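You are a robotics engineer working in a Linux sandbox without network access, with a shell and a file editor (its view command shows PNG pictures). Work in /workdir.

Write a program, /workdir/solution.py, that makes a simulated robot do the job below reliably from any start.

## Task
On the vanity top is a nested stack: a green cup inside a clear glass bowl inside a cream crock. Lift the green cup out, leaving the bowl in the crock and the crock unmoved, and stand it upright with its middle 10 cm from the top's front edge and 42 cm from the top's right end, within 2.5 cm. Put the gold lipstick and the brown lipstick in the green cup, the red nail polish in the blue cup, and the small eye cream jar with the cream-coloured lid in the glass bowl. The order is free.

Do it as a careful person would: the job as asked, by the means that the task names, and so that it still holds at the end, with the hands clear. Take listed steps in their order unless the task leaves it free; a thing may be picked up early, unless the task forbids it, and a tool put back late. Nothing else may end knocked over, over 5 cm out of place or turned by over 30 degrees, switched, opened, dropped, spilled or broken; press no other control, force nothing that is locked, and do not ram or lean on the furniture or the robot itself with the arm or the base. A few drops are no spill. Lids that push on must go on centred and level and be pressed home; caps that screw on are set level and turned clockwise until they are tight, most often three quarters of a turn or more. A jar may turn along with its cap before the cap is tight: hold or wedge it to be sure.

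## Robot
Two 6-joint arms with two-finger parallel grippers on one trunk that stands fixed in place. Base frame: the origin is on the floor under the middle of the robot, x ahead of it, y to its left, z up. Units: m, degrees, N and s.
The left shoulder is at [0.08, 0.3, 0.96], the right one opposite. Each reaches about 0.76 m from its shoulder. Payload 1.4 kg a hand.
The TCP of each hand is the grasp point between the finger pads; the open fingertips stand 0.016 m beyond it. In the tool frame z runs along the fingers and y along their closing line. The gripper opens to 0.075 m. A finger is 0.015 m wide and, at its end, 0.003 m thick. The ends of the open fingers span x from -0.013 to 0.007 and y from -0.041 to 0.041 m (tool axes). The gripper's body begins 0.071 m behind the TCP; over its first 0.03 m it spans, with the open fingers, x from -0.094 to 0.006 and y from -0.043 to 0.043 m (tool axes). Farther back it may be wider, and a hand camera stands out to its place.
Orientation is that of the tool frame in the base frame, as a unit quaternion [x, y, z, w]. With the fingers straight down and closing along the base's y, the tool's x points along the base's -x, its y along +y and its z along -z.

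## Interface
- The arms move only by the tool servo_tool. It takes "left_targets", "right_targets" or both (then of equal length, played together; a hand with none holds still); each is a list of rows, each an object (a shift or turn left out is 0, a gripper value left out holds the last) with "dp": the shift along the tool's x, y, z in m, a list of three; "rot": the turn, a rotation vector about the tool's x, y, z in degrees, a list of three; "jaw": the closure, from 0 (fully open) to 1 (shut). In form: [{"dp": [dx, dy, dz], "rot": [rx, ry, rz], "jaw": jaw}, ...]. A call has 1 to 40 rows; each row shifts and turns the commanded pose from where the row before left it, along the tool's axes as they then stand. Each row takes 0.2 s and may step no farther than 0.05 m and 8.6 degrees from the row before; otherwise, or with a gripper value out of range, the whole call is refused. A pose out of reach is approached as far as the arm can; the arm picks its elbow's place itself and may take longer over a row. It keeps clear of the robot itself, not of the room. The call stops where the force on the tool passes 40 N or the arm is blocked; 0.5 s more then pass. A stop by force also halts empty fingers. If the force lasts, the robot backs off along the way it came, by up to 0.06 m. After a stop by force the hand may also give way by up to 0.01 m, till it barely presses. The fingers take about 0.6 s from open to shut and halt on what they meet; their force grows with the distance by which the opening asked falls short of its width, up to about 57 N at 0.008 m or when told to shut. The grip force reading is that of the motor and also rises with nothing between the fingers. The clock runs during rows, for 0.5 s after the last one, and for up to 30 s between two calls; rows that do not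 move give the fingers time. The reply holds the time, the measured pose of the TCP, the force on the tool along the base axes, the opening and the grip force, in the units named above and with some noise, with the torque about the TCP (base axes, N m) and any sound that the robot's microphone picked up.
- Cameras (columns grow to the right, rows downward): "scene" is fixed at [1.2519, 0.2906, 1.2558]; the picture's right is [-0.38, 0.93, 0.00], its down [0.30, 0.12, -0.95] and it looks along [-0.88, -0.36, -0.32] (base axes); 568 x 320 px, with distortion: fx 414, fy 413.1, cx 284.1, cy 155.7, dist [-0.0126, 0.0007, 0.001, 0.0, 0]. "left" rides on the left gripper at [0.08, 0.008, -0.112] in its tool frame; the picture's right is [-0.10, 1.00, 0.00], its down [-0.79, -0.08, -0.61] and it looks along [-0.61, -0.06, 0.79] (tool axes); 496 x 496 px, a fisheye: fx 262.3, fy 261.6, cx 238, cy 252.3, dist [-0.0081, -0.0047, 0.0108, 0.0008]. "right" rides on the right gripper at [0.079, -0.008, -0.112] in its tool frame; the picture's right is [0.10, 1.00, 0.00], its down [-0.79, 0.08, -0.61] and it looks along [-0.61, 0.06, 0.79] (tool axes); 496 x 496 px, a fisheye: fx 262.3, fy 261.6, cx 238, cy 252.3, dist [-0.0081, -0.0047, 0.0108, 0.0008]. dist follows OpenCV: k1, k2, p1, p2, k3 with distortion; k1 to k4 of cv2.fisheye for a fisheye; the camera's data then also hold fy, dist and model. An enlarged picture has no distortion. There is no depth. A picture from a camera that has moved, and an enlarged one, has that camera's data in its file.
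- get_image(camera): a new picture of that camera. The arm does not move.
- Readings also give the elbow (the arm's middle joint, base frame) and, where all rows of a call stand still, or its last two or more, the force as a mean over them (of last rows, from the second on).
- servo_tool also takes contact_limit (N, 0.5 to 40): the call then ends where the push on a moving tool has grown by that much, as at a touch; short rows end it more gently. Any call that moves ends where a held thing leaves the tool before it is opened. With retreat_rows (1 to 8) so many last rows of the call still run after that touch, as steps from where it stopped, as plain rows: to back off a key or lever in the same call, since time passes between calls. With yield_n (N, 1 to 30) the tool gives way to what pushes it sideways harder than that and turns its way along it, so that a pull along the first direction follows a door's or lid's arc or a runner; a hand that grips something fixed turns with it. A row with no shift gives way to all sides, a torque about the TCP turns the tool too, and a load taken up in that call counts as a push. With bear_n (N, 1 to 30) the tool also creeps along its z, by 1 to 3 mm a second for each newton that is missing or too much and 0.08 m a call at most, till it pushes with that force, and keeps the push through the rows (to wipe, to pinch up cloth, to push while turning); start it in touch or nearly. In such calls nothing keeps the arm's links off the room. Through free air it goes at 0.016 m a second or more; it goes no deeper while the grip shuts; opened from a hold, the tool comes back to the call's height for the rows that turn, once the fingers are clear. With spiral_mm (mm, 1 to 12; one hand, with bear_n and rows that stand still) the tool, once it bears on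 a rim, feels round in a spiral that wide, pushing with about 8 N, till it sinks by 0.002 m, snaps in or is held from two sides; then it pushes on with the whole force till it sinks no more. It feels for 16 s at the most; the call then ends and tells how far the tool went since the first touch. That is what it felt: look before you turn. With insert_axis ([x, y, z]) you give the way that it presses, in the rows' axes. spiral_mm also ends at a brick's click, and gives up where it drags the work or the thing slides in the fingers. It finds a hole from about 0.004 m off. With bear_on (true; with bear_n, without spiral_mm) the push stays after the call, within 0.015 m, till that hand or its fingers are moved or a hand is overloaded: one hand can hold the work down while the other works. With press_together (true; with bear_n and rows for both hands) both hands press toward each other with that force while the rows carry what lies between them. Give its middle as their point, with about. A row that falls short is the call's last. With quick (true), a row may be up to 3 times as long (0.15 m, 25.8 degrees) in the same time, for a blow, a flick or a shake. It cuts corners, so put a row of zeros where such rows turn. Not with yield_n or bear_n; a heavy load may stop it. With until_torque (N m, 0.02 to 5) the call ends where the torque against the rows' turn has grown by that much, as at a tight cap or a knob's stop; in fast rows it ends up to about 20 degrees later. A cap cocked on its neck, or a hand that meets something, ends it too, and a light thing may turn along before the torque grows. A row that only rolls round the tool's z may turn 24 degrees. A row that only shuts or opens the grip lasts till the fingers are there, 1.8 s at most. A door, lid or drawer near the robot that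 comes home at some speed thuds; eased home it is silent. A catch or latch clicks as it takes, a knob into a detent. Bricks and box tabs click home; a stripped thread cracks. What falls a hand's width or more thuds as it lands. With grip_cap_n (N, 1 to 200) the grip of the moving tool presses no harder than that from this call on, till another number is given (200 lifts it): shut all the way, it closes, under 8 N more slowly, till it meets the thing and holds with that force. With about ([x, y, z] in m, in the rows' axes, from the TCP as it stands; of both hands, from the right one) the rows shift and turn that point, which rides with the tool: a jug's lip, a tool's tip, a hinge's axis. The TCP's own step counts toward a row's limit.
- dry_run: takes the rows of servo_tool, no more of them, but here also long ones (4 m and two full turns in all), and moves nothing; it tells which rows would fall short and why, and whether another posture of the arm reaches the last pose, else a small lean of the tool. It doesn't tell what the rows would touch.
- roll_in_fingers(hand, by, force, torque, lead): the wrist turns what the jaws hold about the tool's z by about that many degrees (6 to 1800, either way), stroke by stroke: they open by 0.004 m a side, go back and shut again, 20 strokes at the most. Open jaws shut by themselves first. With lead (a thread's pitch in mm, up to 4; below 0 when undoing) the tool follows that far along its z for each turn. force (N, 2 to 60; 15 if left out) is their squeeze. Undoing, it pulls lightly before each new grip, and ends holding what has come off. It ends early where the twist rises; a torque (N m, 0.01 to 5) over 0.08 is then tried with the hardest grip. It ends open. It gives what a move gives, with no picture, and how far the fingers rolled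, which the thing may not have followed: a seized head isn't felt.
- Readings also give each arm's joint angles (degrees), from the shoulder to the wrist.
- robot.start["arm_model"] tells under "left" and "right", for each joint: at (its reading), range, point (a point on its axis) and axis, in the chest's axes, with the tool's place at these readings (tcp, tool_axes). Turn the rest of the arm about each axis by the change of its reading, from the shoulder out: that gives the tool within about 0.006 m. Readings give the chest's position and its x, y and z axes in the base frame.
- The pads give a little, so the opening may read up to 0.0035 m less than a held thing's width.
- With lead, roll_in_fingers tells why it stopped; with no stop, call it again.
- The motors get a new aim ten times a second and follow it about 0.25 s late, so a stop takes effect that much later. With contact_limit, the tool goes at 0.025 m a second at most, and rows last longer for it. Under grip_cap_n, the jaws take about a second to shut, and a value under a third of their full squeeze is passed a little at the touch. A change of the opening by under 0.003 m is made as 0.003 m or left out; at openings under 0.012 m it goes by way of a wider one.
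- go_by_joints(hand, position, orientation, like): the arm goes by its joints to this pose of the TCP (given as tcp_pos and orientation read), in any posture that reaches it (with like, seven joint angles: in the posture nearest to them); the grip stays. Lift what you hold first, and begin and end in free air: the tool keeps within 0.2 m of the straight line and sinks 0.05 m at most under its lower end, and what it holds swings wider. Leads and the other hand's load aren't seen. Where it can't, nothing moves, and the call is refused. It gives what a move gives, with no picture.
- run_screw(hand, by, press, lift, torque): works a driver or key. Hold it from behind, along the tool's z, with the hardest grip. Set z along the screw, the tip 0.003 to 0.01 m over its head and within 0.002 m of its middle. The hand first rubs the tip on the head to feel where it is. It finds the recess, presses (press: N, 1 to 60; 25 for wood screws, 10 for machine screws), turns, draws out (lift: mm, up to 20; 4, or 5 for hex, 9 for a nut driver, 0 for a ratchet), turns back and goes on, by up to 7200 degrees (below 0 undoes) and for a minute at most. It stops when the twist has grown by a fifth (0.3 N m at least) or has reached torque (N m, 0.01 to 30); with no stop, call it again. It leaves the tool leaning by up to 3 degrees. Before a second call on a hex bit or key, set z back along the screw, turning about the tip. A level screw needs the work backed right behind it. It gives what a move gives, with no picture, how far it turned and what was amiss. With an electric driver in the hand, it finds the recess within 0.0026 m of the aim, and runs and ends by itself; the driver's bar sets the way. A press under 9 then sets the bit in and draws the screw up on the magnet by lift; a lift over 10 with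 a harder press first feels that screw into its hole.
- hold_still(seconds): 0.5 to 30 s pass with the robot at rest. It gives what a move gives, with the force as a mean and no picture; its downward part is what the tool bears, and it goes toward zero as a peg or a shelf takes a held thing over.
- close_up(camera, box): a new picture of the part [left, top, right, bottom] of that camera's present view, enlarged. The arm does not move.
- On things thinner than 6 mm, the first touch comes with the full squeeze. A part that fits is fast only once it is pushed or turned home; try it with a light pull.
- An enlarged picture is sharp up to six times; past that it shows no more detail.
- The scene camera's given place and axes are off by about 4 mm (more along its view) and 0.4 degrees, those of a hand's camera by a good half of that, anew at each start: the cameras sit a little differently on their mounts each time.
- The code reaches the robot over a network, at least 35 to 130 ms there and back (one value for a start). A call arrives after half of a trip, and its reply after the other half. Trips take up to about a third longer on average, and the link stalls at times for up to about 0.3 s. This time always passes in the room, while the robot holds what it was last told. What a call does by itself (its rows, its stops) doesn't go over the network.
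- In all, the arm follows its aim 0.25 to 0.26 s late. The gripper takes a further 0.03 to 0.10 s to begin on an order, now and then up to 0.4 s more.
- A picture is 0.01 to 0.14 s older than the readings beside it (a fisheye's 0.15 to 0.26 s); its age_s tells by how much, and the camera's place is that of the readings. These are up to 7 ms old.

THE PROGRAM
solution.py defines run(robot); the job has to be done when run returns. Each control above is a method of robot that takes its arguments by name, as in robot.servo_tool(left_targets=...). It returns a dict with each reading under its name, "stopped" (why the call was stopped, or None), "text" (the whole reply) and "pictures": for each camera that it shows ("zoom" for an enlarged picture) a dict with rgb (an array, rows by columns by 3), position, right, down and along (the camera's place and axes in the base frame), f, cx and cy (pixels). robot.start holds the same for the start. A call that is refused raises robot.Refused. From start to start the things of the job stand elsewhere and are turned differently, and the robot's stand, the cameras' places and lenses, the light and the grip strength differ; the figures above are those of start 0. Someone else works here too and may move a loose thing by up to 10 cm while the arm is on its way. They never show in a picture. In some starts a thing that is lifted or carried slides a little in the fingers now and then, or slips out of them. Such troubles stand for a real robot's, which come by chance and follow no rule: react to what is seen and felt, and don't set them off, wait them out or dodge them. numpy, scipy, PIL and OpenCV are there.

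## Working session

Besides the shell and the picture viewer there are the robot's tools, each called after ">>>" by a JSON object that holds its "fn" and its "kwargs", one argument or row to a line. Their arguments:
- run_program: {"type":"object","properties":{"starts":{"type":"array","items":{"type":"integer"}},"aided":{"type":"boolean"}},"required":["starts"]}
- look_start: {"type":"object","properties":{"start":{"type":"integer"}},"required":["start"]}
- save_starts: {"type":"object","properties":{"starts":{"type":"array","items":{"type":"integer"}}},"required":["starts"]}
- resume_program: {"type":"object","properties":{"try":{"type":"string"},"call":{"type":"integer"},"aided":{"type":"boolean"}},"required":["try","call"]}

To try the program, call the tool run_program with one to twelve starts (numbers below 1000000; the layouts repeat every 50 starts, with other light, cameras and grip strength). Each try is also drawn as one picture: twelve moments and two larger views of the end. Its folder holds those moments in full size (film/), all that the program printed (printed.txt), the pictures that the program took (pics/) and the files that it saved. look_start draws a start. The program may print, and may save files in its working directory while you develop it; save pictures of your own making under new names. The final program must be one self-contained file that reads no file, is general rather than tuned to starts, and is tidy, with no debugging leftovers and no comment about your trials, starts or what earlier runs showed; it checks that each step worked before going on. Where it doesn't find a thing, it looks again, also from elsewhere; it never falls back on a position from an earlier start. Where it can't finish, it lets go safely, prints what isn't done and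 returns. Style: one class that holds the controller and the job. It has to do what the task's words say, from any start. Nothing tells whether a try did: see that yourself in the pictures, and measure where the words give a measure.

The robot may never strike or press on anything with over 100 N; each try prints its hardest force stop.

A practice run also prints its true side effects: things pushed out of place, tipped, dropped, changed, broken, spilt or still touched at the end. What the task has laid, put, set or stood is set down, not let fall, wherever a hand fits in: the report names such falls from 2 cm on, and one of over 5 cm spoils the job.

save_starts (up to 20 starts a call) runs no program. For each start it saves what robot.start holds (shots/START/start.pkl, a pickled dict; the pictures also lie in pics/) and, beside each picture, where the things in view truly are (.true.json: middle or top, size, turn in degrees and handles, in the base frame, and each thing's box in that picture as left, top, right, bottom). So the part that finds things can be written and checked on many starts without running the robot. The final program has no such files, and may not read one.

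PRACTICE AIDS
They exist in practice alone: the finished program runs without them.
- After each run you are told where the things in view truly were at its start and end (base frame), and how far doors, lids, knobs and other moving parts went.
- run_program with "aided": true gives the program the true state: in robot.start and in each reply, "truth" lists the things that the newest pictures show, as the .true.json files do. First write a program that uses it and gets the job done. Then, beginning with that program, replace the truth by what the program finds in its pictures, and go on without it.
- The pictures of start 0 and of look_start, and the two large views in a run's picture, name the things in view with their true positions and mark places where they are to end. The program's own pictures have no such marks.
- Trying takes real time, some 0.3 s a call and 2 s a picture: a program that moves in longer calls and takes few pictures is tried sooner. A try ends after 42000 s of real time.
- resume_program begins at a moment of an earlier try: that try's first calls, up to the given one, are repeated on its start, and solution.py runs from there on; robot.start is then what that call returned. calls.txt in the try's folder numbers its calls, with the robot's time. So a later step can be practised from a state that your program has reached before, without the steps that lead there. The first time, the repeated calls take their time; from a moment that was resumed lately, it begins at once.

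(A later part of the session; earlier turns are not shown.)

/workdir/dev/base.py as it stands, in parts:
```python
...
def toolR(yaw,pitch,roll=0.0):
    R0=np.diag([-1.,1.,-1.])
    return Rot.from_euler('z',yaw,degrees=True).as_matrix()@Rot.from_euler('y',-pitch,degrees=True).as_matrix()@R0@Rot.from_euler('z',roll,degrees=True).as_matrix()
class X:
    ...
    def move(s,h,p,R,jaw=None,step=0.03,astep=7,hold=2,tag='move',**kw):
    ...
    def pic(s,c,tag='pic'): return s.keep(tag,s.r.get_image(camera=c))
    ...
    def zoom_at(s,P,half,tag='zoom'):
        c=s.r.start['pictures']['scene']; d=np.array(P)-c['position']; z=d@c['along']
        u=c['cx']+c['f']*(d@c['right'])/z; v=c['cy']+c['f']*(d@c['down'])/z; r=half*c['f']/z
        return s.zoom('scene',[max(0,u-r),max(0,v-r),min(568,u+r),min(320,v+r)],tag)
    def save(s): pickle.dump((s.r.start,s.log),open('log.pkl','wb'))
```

```bash
cd /workdir; ls runs runs/004_start0 runs/004_start0/pics; cut -c1-330 runs/004_start0/printed.txt | head -90; cat runs/004_start0/calls.txt | cut -c1-200
```

```text
runs:
004_start0

runs/004_start0:
calls.txt
film
film.png
log.pkl
pics
printed.txt
solution.py

runs/004_start0/pics:
000_left.json
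000_left.png
000_right.json
000_right.png
000_scene.json
000_scene.png
001_zoom.json
001_zoom.png
002_zoom.json
002_zoom.png
010_right.json
010_right.png
012_right.json
012_right.png
015_left.json
015_left.png
016_zoom.json
016_zoom.png
018_zoom.json
018_zoom.png
021_zoom.json
021_zoom.png
dict_keys(['stopped', 'text', 'time', 'left_tcp_pos', 'left_orientation', 'left_wrist_force', 'left_torque', 'left_width', 'left_grasp_force', 'left_joint angles', 'left_elbow', 'right_tcp_pos', 'right_orientation', 'right_wrist_force', 'right_torque', 'right_width', 'right_grasp_force', 'right_joint angles', 'right_elbow', 'che
3.58 times; it has an f, cx and cy of its own
{'position': array([1.2519, 0.2906, 1.2558]), 'right': array([-0.376 ,  0.9266,  0.    ]), 'down': array([ 0.2956,  0.1199, -0.9478]), 'along': array([-0.8782, -0.3564, -0.319 ]), 'f': 1480.7, 'cx': 529.5, 'cy': -15.6, 'age_s': 0.045, 'rgb': (319, 568, 3)}
move left t 1.4 err [0.  0.2 0. ] rot [0. 0. 0.] F [0.6, -0.3, 0.7] w 0.075 None q [-0.2, 26.6, 0.0, 93.2, 59.9, 90.4, -0.4] []
time: 1.4
left_tcp_pos: [0.3978, 0.3022, 0.8857]
left_orientation: [0.002, 1.0, 0.004, 0.002]
left_wrist_force: [0.6, -0.3, 0.7]
left_mean force: [-0.05, -0.29, -0.11]
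left_torque: [0.03, 0.02, -0.01]
left_width: 0.075
left_grasp_force: 0.1
left_joint angles: [-0.2, 26.6, 0.0, 93.2, 59.9, 90.4, -0.4]
left_elbow: [0.198, 0.3, 1.1961]
right_tcp_pos: [0.3974, -0.3024, 0.8844]
right_orientation: [0.0, 1.0, -0.003, 0.001]
right_wrist_force: [1.1, 0.2, 0.7]
right_mean force: [-0.07, -0.23, 0.14]
right_torque: [0.01, 0.0, 0.0]
right_width: 0.075
right_grasp_force: 0.1
right_joint angles: [-0.2, 26.8, 0.0, 93.3, 59.8, 90.3, -0.2]
right_elbow: [0.199, -0.301, 1.196]
left joints allow a turn about the tool's z of: [120.0, -120.0]
chest position: [-0.0002, 0.0001, 0.9601]
chest axes: [[1.0, 0.0, 0.0], [0.0, 1.0, 0.0], [0.0, 0.0, 1.0]]
move left t 2.6 err [0.  0.2 0. ] rot [0. 0. 0.] F [0.3, 0.1, 0.2] w 0.075 None q [-0.2, 26.6, 0.0, 93.2, 59.9, 90.4, -0.4] []
move left t 4.3 err [-1.5  1.1 -4.3] rot [-0.11  0.69  0.  ] F [-0.3, 0.4, -1.5] w 0.075 None q [-0.3, 24.9, 0.0, 73.9, 81.7, 90.4, -0.4] []
move left t 5.5 err [-1.4  1.1 -4.2] rot [-0.11  0.69  0.  ] F [0.6, -0.5, -1.1] w 0.075 None q [-0.3, 24.9, 0.0, 73.9, 81.7, 90.4, -0.4] []
move right t 7.3 err [-0.9 -0.7 -2. ] rot [0. 0. 0.] F [-1.4, 0.9, -1.4] w 0.075 None q [-0.3, 25.0, 0.0, 68.8, 86.1, 90.3, -0.3] []
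move right t 8.3 err [-13.8 -62.2 -35.8] rot [ -1.35   5.71 -12.18] F [-3.2, -0.9, -3.0] w 0.075 None q [6.4, 25.0, 0.0, 63.2, 87.6, 89.9, -1.4] []
taken
move right t 10.2 err [ -2.6 -78.9 -41.2] rot [ -1.02   5.45 -11.32] F [-5.0, -1.6, -2.8] w 0.075 None q [13.2, 28.3, 0.0, 60.9, 66.3, 91.5, 4.2] []
move left t 12.7 err [-0.1  1.4  4.2] rot [-0.52 -0.47  0.67] F [-6.9, 2.5, -5.2] w 0.075 None q [18.5, 39.3, 0.0, 31.9, 83.1, 89.3, -0.6] []
move left t 16.5 err [ 0.4  0.4 -4.8] rot [-0.04  0.82  0.53] F [4.5, -2.6, 2.4] w 0.075 None q [24.8, 23.8, 0.0, 63.1, 68.8, 91.9, -85.0] []
move left t 22.0 err [ 0.8 -0.5 -4.7] rot [ 0.43  0.72 -0.28] F [5.6, -1.2, 3.1] w 0.075 None q [13.6, 31.4, 0.0, 49.4, 75.1, 87.5, 53.9] []
{'stopped': None, 'text': 'every row is in reach', 'every row is in reach': '', 'truth': [{'name': 'tumbler', 'centre': [0.636, -0.099, 0.92], 'size': [0.072, 0.068, 0.095], 'yaw': -135.0, 'tilt': 0, 'foot_top_z': [0.872, 0.967]}, {'name': 'right vanity top', 'top': [0.643, -0.064, 0.86], 'size': [0.46, 0.36], 'yaw': -135.0}, {'
1 0.1 s close_up
2 0.2 s close_up
3 1.4 s servo_tool
4 2.6 s servo_tool
5 4.3 s servo_tool
6 5.5 s servo_tool
7 7.3 s servo_tool
8 8.3 s servo_tool
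9 8.4 s get_image
10 10.2 s servo_tool
11 10.3 s get_image
12 12.7 s servo_tool
13 12.8 s get_image
14 12.9 s close_up
15 16.5 s servo_tool
16 16.6 s close_up
17 22.0 s servo_tool
18 22.0 s close_up
19 22.1 s dry_run
```

```bash
cd /workdir; cat > dev/util.py <<'E'
import pickle,sys,numpy as np,cv2,json,glob,os
from PIL import Image
np.set_printoptions(precision=4,suppress=True,linewidth=200)
def load(s): return pickle.load(open(f'/workdir/shots/{s}/start.pkl','rb'))
def grid(ims,n):
    h=max(i.shape[0] for i in ims);w=max(i.shape[1] for i in ims)
    rows=(len(ims)+n-1)//n
    G=np.zeros((rows*h,n*w,3),np.uint8)
    for k,i in enumerate(ims): G[k//n*h:k//n*h+i.shape[0],k%n*w:k%n*w+i.shape[1]]=i
    return G
def gam(im,g=0.7): return (255*(im/255.)**g).astype(np.uint8)
def show(ims,n,name='a',scale=1):
    G=grid(ims,n)
    if scale!=1: G=cv2.resize(G,None,fx=scale,fy=scale,interpolation=cv2.INTER_AREA if scale<1 else cv2.INTER_CUBIC)
    Image.fromarray(G).save(f'/workdir/view/{name}.png')
def log(run): return pickle.load(open(glob.glob(f'/workdir/runs/{run}*/log.pkl')[0],'rb'))
def pics(L): return [(t,c,p,r) for t,r,_ in L for c,p in r.get('pictures',{}).items()]
E
python3 - <<'E'
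import sys; sys.path.insert(0,'dev')
from util import *
st,L=log('004')
for t,r,c in L[7:8]: print(r['text'])
P=pics(L)
show([gam(p['rgb']) for t,c,p,r in P if c=='zoom'],3,'a')
show([gam(p['rgb'],0.85) for t,c,p,r in P if c!='zoom'],3,'b')
print([ (k) for k in L[8][1]])
E
```

```text
time: 8.3
left_tcp_pos: [0.3965, 0.3031, 0.9816]
left_orientation: [0.002, 1.0, 0.003, -0.004]
left_wrist_force: [-0.6, -0.2, -1.0]
left_torque: [-0.01, -0.03, 0.01]
left_width: 0.075
left_grasp_force: 0.1
left_joint angles: [-0.3, 24.9, 0.0, 73.8, 81.7, 90.4, -0.4]
left_elbow: [0.1909, 0.3011, 1.199]
right_tcp_pos: [0.4062, -0.2622, 1.0242]
right_orientation: [-0.068, 0.997, 0.003, 0.036]
right_wrist_force: [-3.2, -0.9, -3.0]
right_torque: [0.01, -0.03, -0.01]
right_width: 0.075
right_grasp_force: 0.0
right_joint angles: [6.4, 25.0, 0.0, 63.2, 87.6, 89.9, -1.4]
right_elbow: [0.191, -0.285, 1.199]
right hand out of reach, approached as far as the arm can: row 2 (row 2: joint 4 at its end (1 is at the shoulder); short by 0.011 m and 2.0 degrees)
right joints allow a turn about the tool's z of: [120.0, -120.0]
chest position: [-0.0002, 0.0001, 0.9601]
chest axes: [[1.0, 0.0, 0.0], [0.0, 1.0, 0.0], [0.0, 0.0, 1.0]]
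['stopped', 'text', 'taken', 'truth', 'pictures']
```

View /workdir/view/a.png

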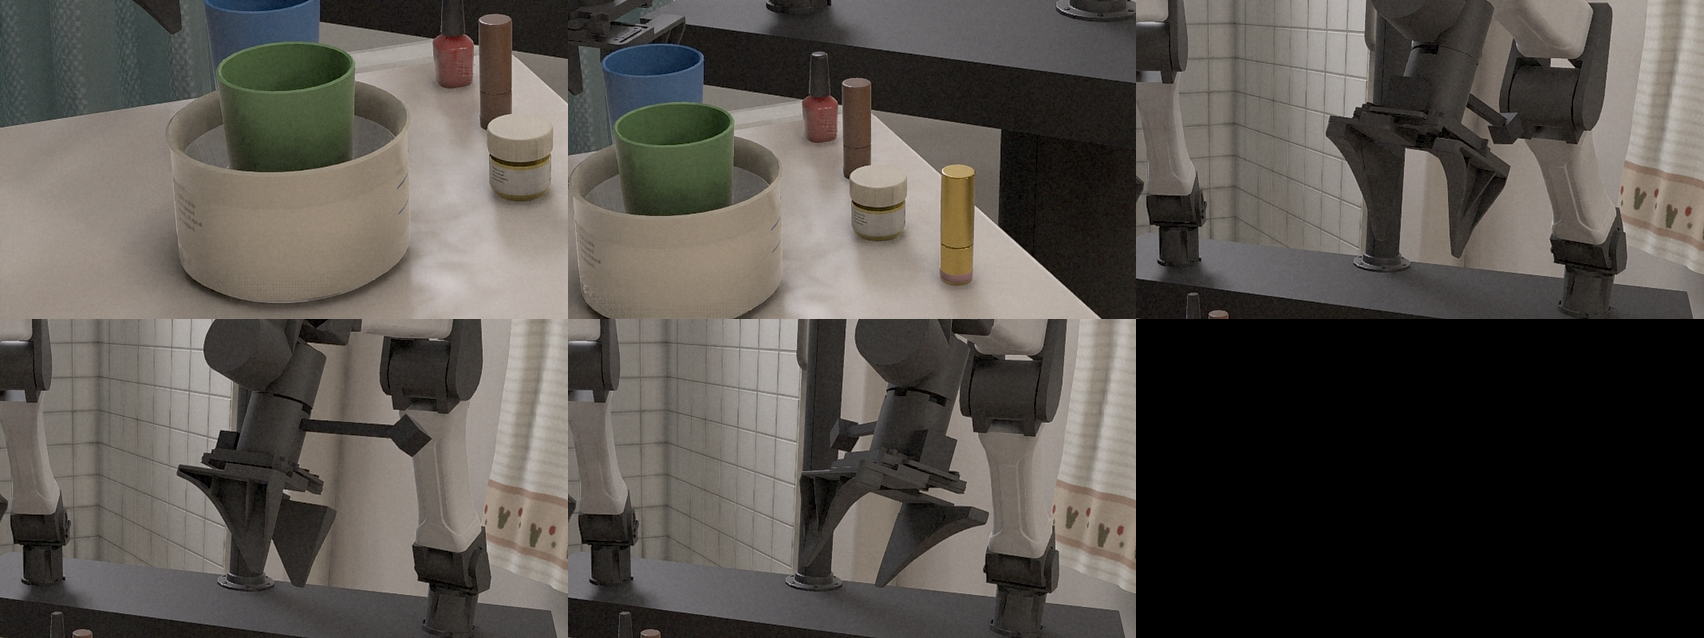

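View /workdir/view/b.png

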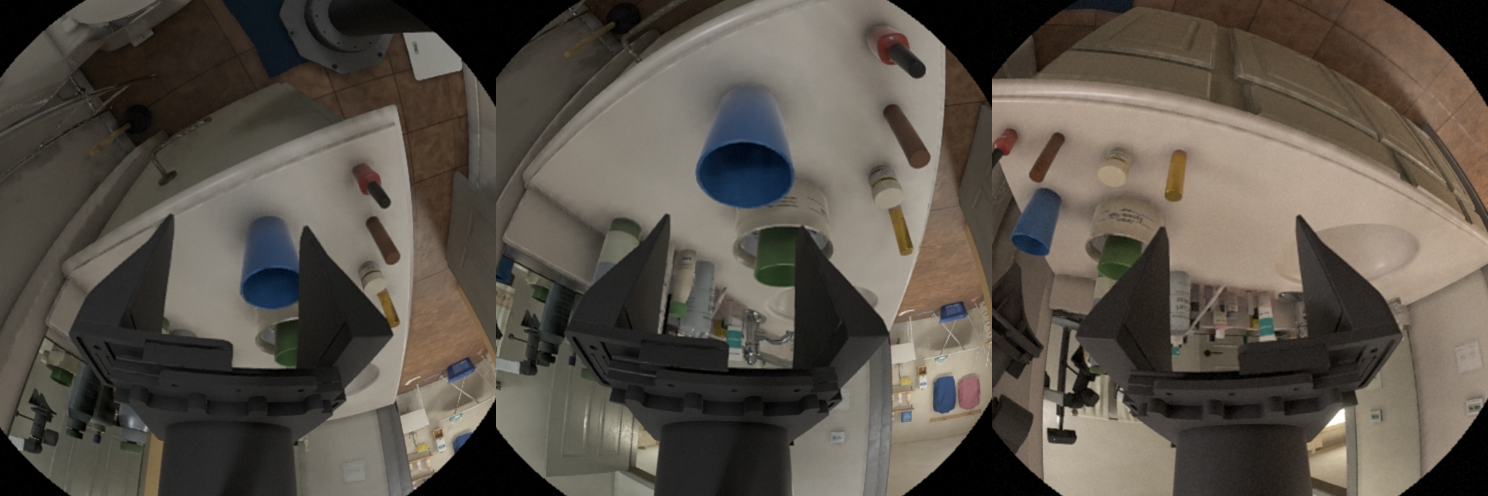

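```bash
cd /workdir; cat > dev/kin.py <<'E'
import numpy as np
from scipy.spatial.transform import Rotation as Rot
def rotm(v):
    a=np.linalg.norm(v)
    if a<1e-12: return np.eye(3)
    k=v/a; K=np.array([[0,-k[2],k[1]],[k[2],0,-k[0]],[-k[1],k[0],0]])
    return np.eye(3)+np.sin(a)*K+(1-np.cos(a))*K@K
class Arm:
    def __init__(s,start,h):
        m=start['arm_model'][h]; k=[0,1,3,4,5,6]; s.k=k
        c=np.array(start['chest position'])
        s.at=np.radians(np.array(m['at'])[k]); s.rng=np.radians(np.array(m['range'])[k])
        s.pt=np.array(m['point'])[k]+c; s.ax=np.array(m['axis'])[k]; s.ax/=np.linalg.norm(s.ax,axis=1)[:,None]
        s.tcp=np.array(m['tcp'])+c; s.R=Rot.from_matrix(np.array(m['tool_axes']).T).as_matrix()
    def fk(s,q):
        R=np.eye(3);t=np.zeros(3);P=[];A=[]
        for i in range(6):
            P.append(R@s.pt[i]+t);A.append(R@s.ax[i])
            r=rotm(s.ax[i]*(q[i]-s.at[i])); t=R@(s.pt[i]-r@s.pt[i])+t; R=R@r
        return R@s.tcp+t,R@s.R,np.array(P),np.array(A)
    def ik(s,p,R,q=None,n=30):
        q=s.at.copy() if q is None else q.copy()
        for _ in range(n):
            pp,RR,P,A=s.fk(q)
            e=np.r_[p-pp,0.2*Rot.from_matrix(R@RR.T).as_rotvec()]
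            if np.linalg.norm(e)<2e-4: return q,0.
            J=np.vstack([np.cross(A,pp-P).T,0.2*A.T])
            dq=np.linalg.solve(J.T@J+1e-5*np.eye(6),J.T@e); dq*=min(1,0.4/np.abs(dq).max())
            q=np.clip(q+dq,s.rng[:,0]+0.03,s.rng[:,1]-0.03)
        return q,np.linalg.norm(e)
E
cat > dev/reach.py <<'E'
import sys; sys.path.insert(0,'dev')
from util import *; from kin import *; from base import toolR
st=load(0); A={h:Arm(st,h) for h in('left','right')}
print(np.degrees(A['left'].at))
_,L=log('004')
for t,r,c in L:
    if 'left_joint angles' in r:
        q=np.radians(np.array(r['left_joint angles'])[A['left'].k]); print((A['left'].fk(q)[0]-r['left_tcp_pos'])*1000,end='')
print()
a=A['left']
for z in [0.87,0.89,0.92,0.96,1.0,1.03,1.06,1.1]:
    out=[]
    for p in [0,10,20,30,40,50,60,70,80]:
        ok=[r for r in np.arange(0.3,0.8,0.01) if a.ik(np.array([0.06+r,0.3,z]),toolR(0,p))[1]==0]
        out.append(f'{p}:{min(ok):.2f}-{max(ok):.2f}' if ok else f'{p}:   --    ')
    print(z,' '.join(out))
E
python3 dev/reach.py
```

```text
[-0.13 26.63 93.22 59.91 90.37 -0.35]
[-0.1138  0.5387  0.2295][-0.1138  0.5387  0.2295][-0.1585  0.2203  0.0709][-0.2585  0.2203 -0.0291][0.1219 0.2223 0.2295][0.0219 0.2223 0.2295][0.0219 0.2223 0.1295][-0.2323 -0.1408  0.3685][0.0426 0.3891 0.4106][-0.485   0.0638  0.1684]
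0.87 0:0.30-0.46 10:0.30-0.51 20:0.30-0.55 30:0.30-0.59 40:0.30-0.64 50:0.30-0.68 60:0.30-0.71 70:0.32-0.74 80:0.38-0.76
0.89 0:0.30-0.45 10:0.30-0.50 20:0.30-0.54 30:0.30-0.59 40:0.30-0.63 50:0.30-0.67 60:0.30-0.71 70:0.31-0.74 80:0.34-0.76
0.92 0:0.30-0.43 10:0.30-0.49 20:0.30-0.53 30:0.30-0.58 40:0.30-0.62 50:0.30-0.67 60:0.30-0.70 70:0.30-0.74 80:0.33-0.76
0.96 0:0.30-0.40 10:0.30-0.46 20:0.30-0.51 30:0.30-0.56 40:0.30-0.61 50:0.30-0.65 60:0.30-0.69 70:0.30-0.73 80:0.30-0.75
1.0 0:0.30-0.34 10:0.30-0.43 20:0.30-0.49 30:0.30-0.54 40:0.30-0.59 50:0.30-0.63 60:0.30-0.68 70:0.30-0.72 80:0.30-0.74
1.03 0:   --     10:0.30-0.38 20:0.30-0.46 30:0.30-0.52 40:0.30-0.57 50:0.30-0.62 60:0.30-0.66 70:0.30-0.70 80:0.30-0.74
1.06 0:   --     10:0.30-0.31 20:0.30-0.43 30:0.30-0.49 40:0.30-0.55 50:0.30-0.60 60:0.30-0.65 70:0.30-0.69 80:0.30-0.73
1.1 0:   --     10:   --     20:0.30-0.34 30:0.30-0.45 40:0.30-0.51 50:0.30-0.57 60:0.30-0.62 70:0.30-0.67 80:0.30-0.71
```

```bash
cd /workdir; cat > dev/e2.py <<'E'
def run(robot):
    x=X(robot)
    p,R=x.cmd['left']
    x.move('left',p+[0,0,0.08],R)
    c=robot.start['pictures']['scene']['position']
    P=np.array([0.55,0.33,1.06]); d=c-P; d/=np.linalg.norm(d)
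    # tool y toward the camera
    z=np.cross(d,[0,0,1.]); z/=np.linalg.norm(z); 
    if z[0]<0: z=-z
    dn=np.cross(d,z); dn*=-np.sign(dn[2]); z=0.6*z+0.8*dn
    R=np.c_[np.cross(d,z),d,z]
    print(R)
    x.move('left',P,R)
    x.zoom_at(P-0.07*z,0.12)
    x.zoom_at(P-0.035*z-0.02*R[:,0],0.06)
    x.pic('left')
    x.move('left',P,R,jaw=0.5,hold=5)
    x.pic('left')
    x.move('left',P,R,jaw=1,hold=5)
    x.pic('left')
    x.zoom_at(P-0.035*z-0.02*R[:,0],0.06)
    R2=R@Rot.from_euler('z',-90,degrees=True).as_matrix()
    if R2[:,0]@d>0: R2=R@Rot.from_euler('z',90,degrees=True).as_matrix()
    x.move('left',P,R2,jaw=0.7)
    x.zoom_at(P-0.07*z,0.12)
    x.zoom_at(P-0.035*z-0.02*R2[:,0],0.06)
    x.save()
E
cat dev/base.py dev/e2.py > solution.py
```

```text
(no output)
```

>>> {"fn": "run_program", "kwargs": {
  "starts": [47]
}}

```text
start 47: the program ran to its end; ended at 12 s after 13 calls; force stops 0; side effects: none; picture: runs/005_start47/film.png
truly, at the start (base frame, m): tumbler middle [0.601, -0.134, 0.92], turned -135.0 degrees; right vanity top top [0.608, -0.099, 0.86], turned -135.0 degrees; eye cream jar middle [0.488, -0.049, 0.878], turned -135.0 degrees; lipstick middle [0.53, 0.021, 0.893], turned -135.0 degrees; nail polish bottle middle [0.354, -0.156, 0.878], turned -135.0 degrees; rinse cup middle [0.455, -0.25, 0.908], turned -31.0 degrees; lipstick middle [0.41, -0.099, 0.893], turned -135.0 degrees; nail polish cap middle [0.354, -0.156, 0.913], turned -135.0 degrees; lipstick cap middle [0.41, -0.099, 0.91], turned -135.0 degrees; eye cream jar lid middle [0.488, -0.049, 0.893], turned -135.0 degrees; lipstick cap middle [0.53, 0.021, 0.91], turned -135.0 degrees; right vanity drawer middle [0.532, -0.14, 0.705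], slid to 0.0 (shut 0.0, open 0.328); salt crock middle [0.601, -0.134, 0.898], turned -135.0 degrees; right tip-out tray middle [0.698, 0.242, 0.717], turned to -0.0 degrees (shut 0.0, open 40.0)
truly, at the end (base frame, m): tumbler middle [0.601, -0.134, 0.92], turned -135.0 degrees; right vanity top top [0.608, -0.099, 0.86], turned -135.0 degrees; eye cream jar middle [0.488, -0.049, 0.878], turned -135.0 degrees; lipstick middle [0.53, 0.021, 0.893], turned -135.0 degrees; nail polish bottle middle [0.354, -0.156, 0.878], turned -135.0 degrees; rinse cup middle [0.455, -0.25, 0.908], turned -31.0 degrees; lipstick middle [0.41, -0.099, 0.893], turned -135.0 degrees; nail polish cap middle [0.354, -0.156, 0.913], turned -135.0 degrees; lipstick cap middle [0.41, -0.099, 0.91], turned -135.0 degrees; eye cream jar lid middle [0.488, -0.049, 0.893], turned -135.0 degrees; right vanity drawer middle [0.532, -0.14, 0.705], slid to 0.0 (shut 0.0, open 0.328); lipstick cap middle [0.53, 0.021, 0.91], turned -135.0 degrees; salt crock middle [0.601, -0.134, 0.898], turned -135.0 degrees; right tip-out tray middle [0.698, 0.242, 0.717], turned to -0.0 degrees (shut 0.0, open 40.0)
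truly, parts that move: right vanity drawer slides from 0 (shut) to 328 (open) mm: 0 at the start, 0 to 0 on the way, 0 at the end; right tip-out tray turns from 0 (shut) to 40 (open) degrees: -0 at the start, -0 to -0 on the way, -0 at the end
move left t 1.6 err [-0.1  0.7 -8.5] rot [-0.    0.92  0.12] F [0.7, 0.2, -1.7] w 0.075 None q [-0.4, 25.1, 0.0, 79.0, 76.2, 90.3, -0.3] []
[[-0.5829  0.3977  0.7086]
 [ 0.6188  0.7824  0.0699]
 [-0.5266  0.4792 -0.7022]]
move left t 4.3 err [-1.4 -2.4 -5.4] rot [0.01 0.95 0.2 ] F [3.2, -1.4, 1.0] w 0.075 None q [1.7, 17.2, 0.0, 78.1, 40.5, 95.3, -37.1] []
move left t 6.4 err [-0.9 -2.2 -5.4] rot [0.02 0.66 0.27] F [5.3, -0.7, 2.4] w 0.038 None q [1.6, 17.1, 0.0, 78.5, 40.0, 95.4, -37.1] []
move left t 8.4 err [-1.2 -2.2 -5.8] rot [-0.02  0.85  0.18] F [-1.0, -1.0, -2.2] w 0.0 None q [1.6, 17.1, 0.0, 78.5, 40.1, 95.2, -37.1] []
move left t 12.1 err [ 0.1 -1.1 -4.1] rot [ 0.14  0.88 -0.22] F [6.0, -0.3, 2.6] w 0.022 None q [-7.5, 16.1, 0.0, 79.8, 39.5, 88.7, 46.0] []
```

```bash
cd /workdir; python3 - <<'E'
import sys; sys.path.insert(0,'dev')
from util import *
from scipy.spatial.transform import Rotation as Rot
st,L=log('005')
ims=[];last=None
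for t,r,c in L:
    if 'left_tcp_pos' in r: last=r
    if 'zoom' in r.get('pictures',{}):
        p=r['pictures']['zoom']; im=gam(p['rgb'],0.6); S=1.5
        im=cv2.resize(im,None,fx=S,fy=S,interpolation=cv2.INTER_CUBIC)
        P=np.array(last['left_tcp_pos']);R=Rot.from_quat(last['left_orientation']).as_matrix()
        def pr(q):
            d=P+R@np.array(q)-p['position']; z=d@p['along']
            return (int(S*(p['cx']+p['f']*(d@p['right'])/z)),int(S*(p['cy']+p['f']*(d@p['down'])/z)))
        for q in [(0,0,0),(0.08,0.008,-0.112),(-0.044,0,-0.071),(-0.044,0,-0.131)]: cv2.circle(im,pr(q),3,(255,0,0),-1)
        for k,col in enumerate([(255,0,0),(0,255,0),(0,0,255)]): cv2.line(im,pr((0,0,0)),pr(np.eye(3)[k]*0.02),col,1)
        ims.append(im[:,130:730]); print(p['f'],np.linalg.norm(P-p['position']))
show(ims,3,'a')
E
```

```text
641.1 0.48956186534492246
1284.3 0.48956186534492246
1284.3 0.4895210924975552
641.1 0.48732380405639936
1233.2 0.48732380405639936
```

View /workdir/view/a.png

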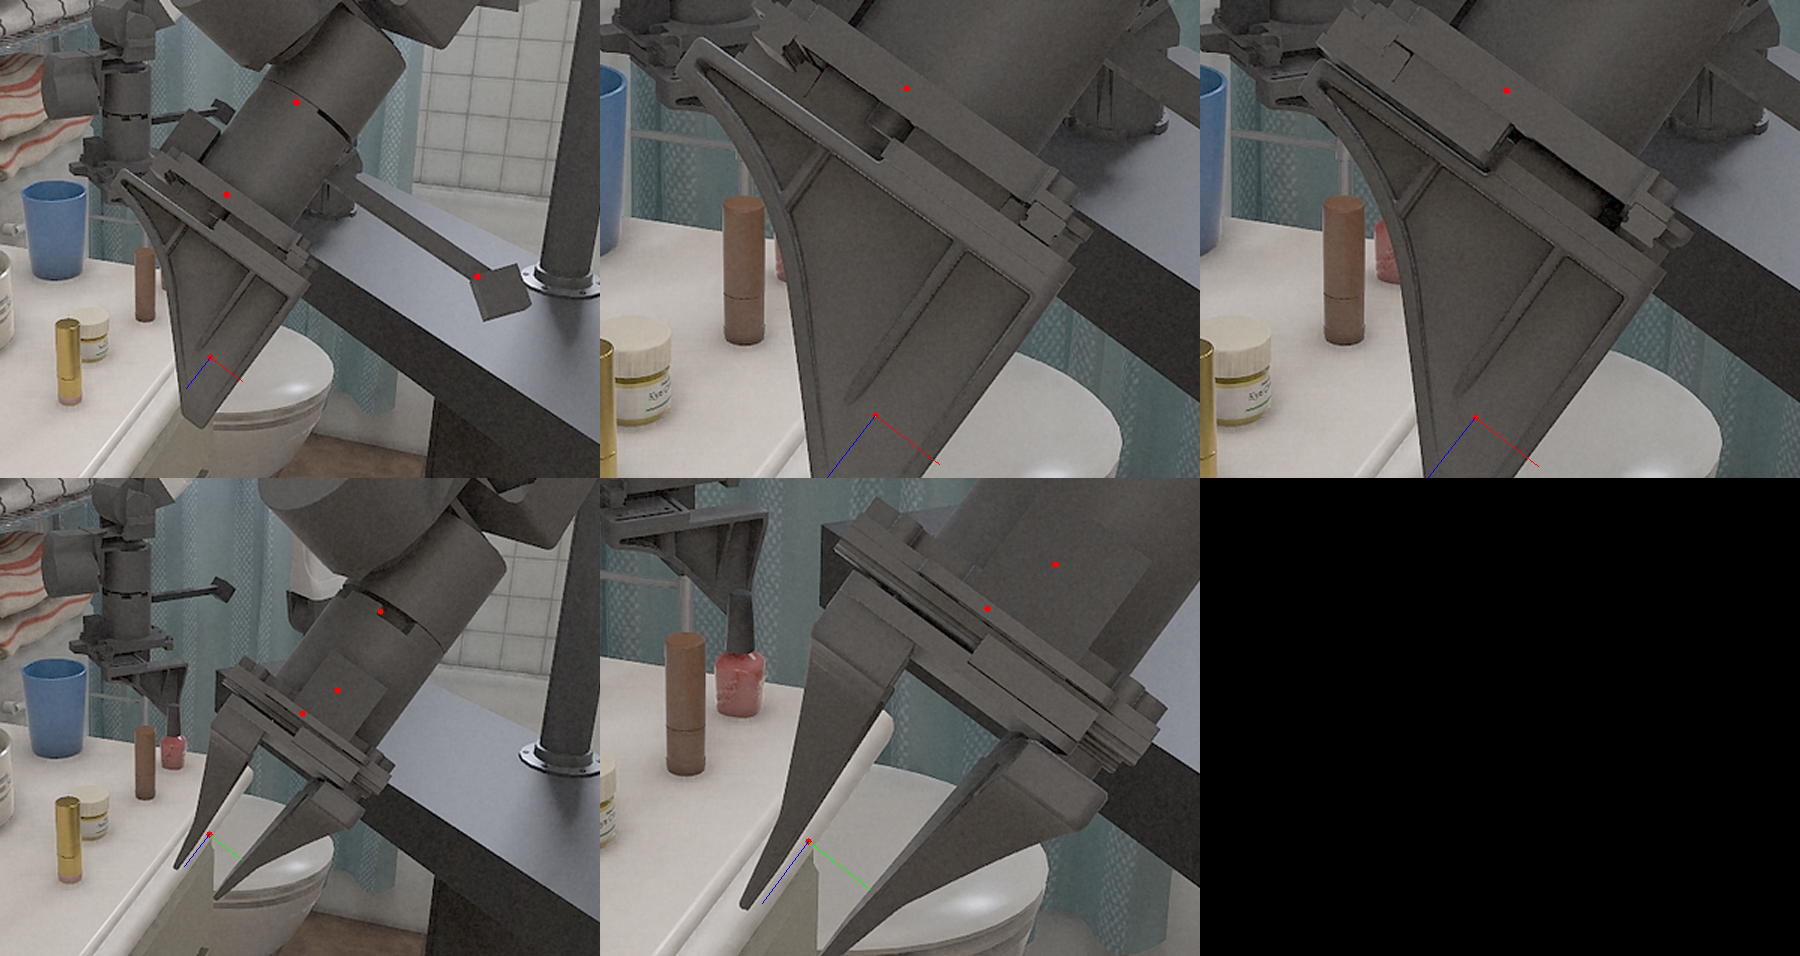

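```bash
cd /workdir; cat > dev/e3.py <<'E'
def run(robot):
    x=X(robot); st=robot.start
    A={h:Arm(st,h) for h in('left','right')}
    T={t['name']:t for t in st['truth']}
    top=np.array(T['right vanity top']['top']); u=np.array([-.7071,-.7071,0]); v=np.array([.7071,-.7071,0]); Z=np.array([0,0,1.])
    for h in('left','right'):
        p,R=x.cmd[h]; x.move(h,p+[0,0,0.1],R,hold=0)
    x.move('right',[0.36,-0.38,1.06],toolR(-5,30)); x.move('left',[0.33,0.38,1.06],toolR(10,30))
    x.pic('scene')
    for a,b,z,half in[(0.03,0.02,0.05,0.07),(0.2,-0.02,0.05,0.07),(0.18,-0.14,0.03,0.06),(0.01,-0.13,0.03,0.06),(0.12,-0.08,0.03,0.13),(-0.14,-0.13,0.0,0.13)]:
        x.zoom_at(top+a*u+b*v+z*Z,half)
    rng=np.random.default_rng(int(st['pictures']['scene']['f']*10))
    for h,sy in(('right',-0.3),('left',0.3)):
        n=0
        while n<9:
            tgt=top+rng.uniform(-0.1,0.2)*u+rng.uniform(-0.14,0.02)*v
            d=tgt[:2]-[0.06,sy]; az=np.degrees(np.arctan2(d[1],d[0])); r=np.linalg.norm(d)
            rr=r-rng.uniform(0.0,0.12); p=np.array([0.06+rr*d[0]/r,sy+rr*d[1]/r,rng.uniform(1.02,1.09)])
            roll=0 if n<7 else rng.choice([-90,90])
            if roll: p[2]=1.1
            R=toolR(az+rng.uniform(-15,15),rng.uniform(15,55),roll)
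            if (p+R@[0.08,0,-0.112])[2]<1.015: continue
            p0,R0=x.cmd[h]; rv=Rot.from_matrix(R0.T@R).as_rotvec(); q=None; ok=True
            if np.linalg.norm(rv)>2.2: continue
            for s in np.linspace(0.1,1,10):
                q,e=A[h].ik(p0+s*(p-p0),R0@rotm(rv*s),q)
                if e>0: ok=False;break
            if not ok: continue
            n+=1; x.move(h,p,R); x.pic(h)
        x.move(h,[0.36,sy*1.25,1.08],toolR(0,30))
    x.save()
E
cat dev/base.py dev/kin.py dev/e3.py > solution.py
```

```text
(no output)
```

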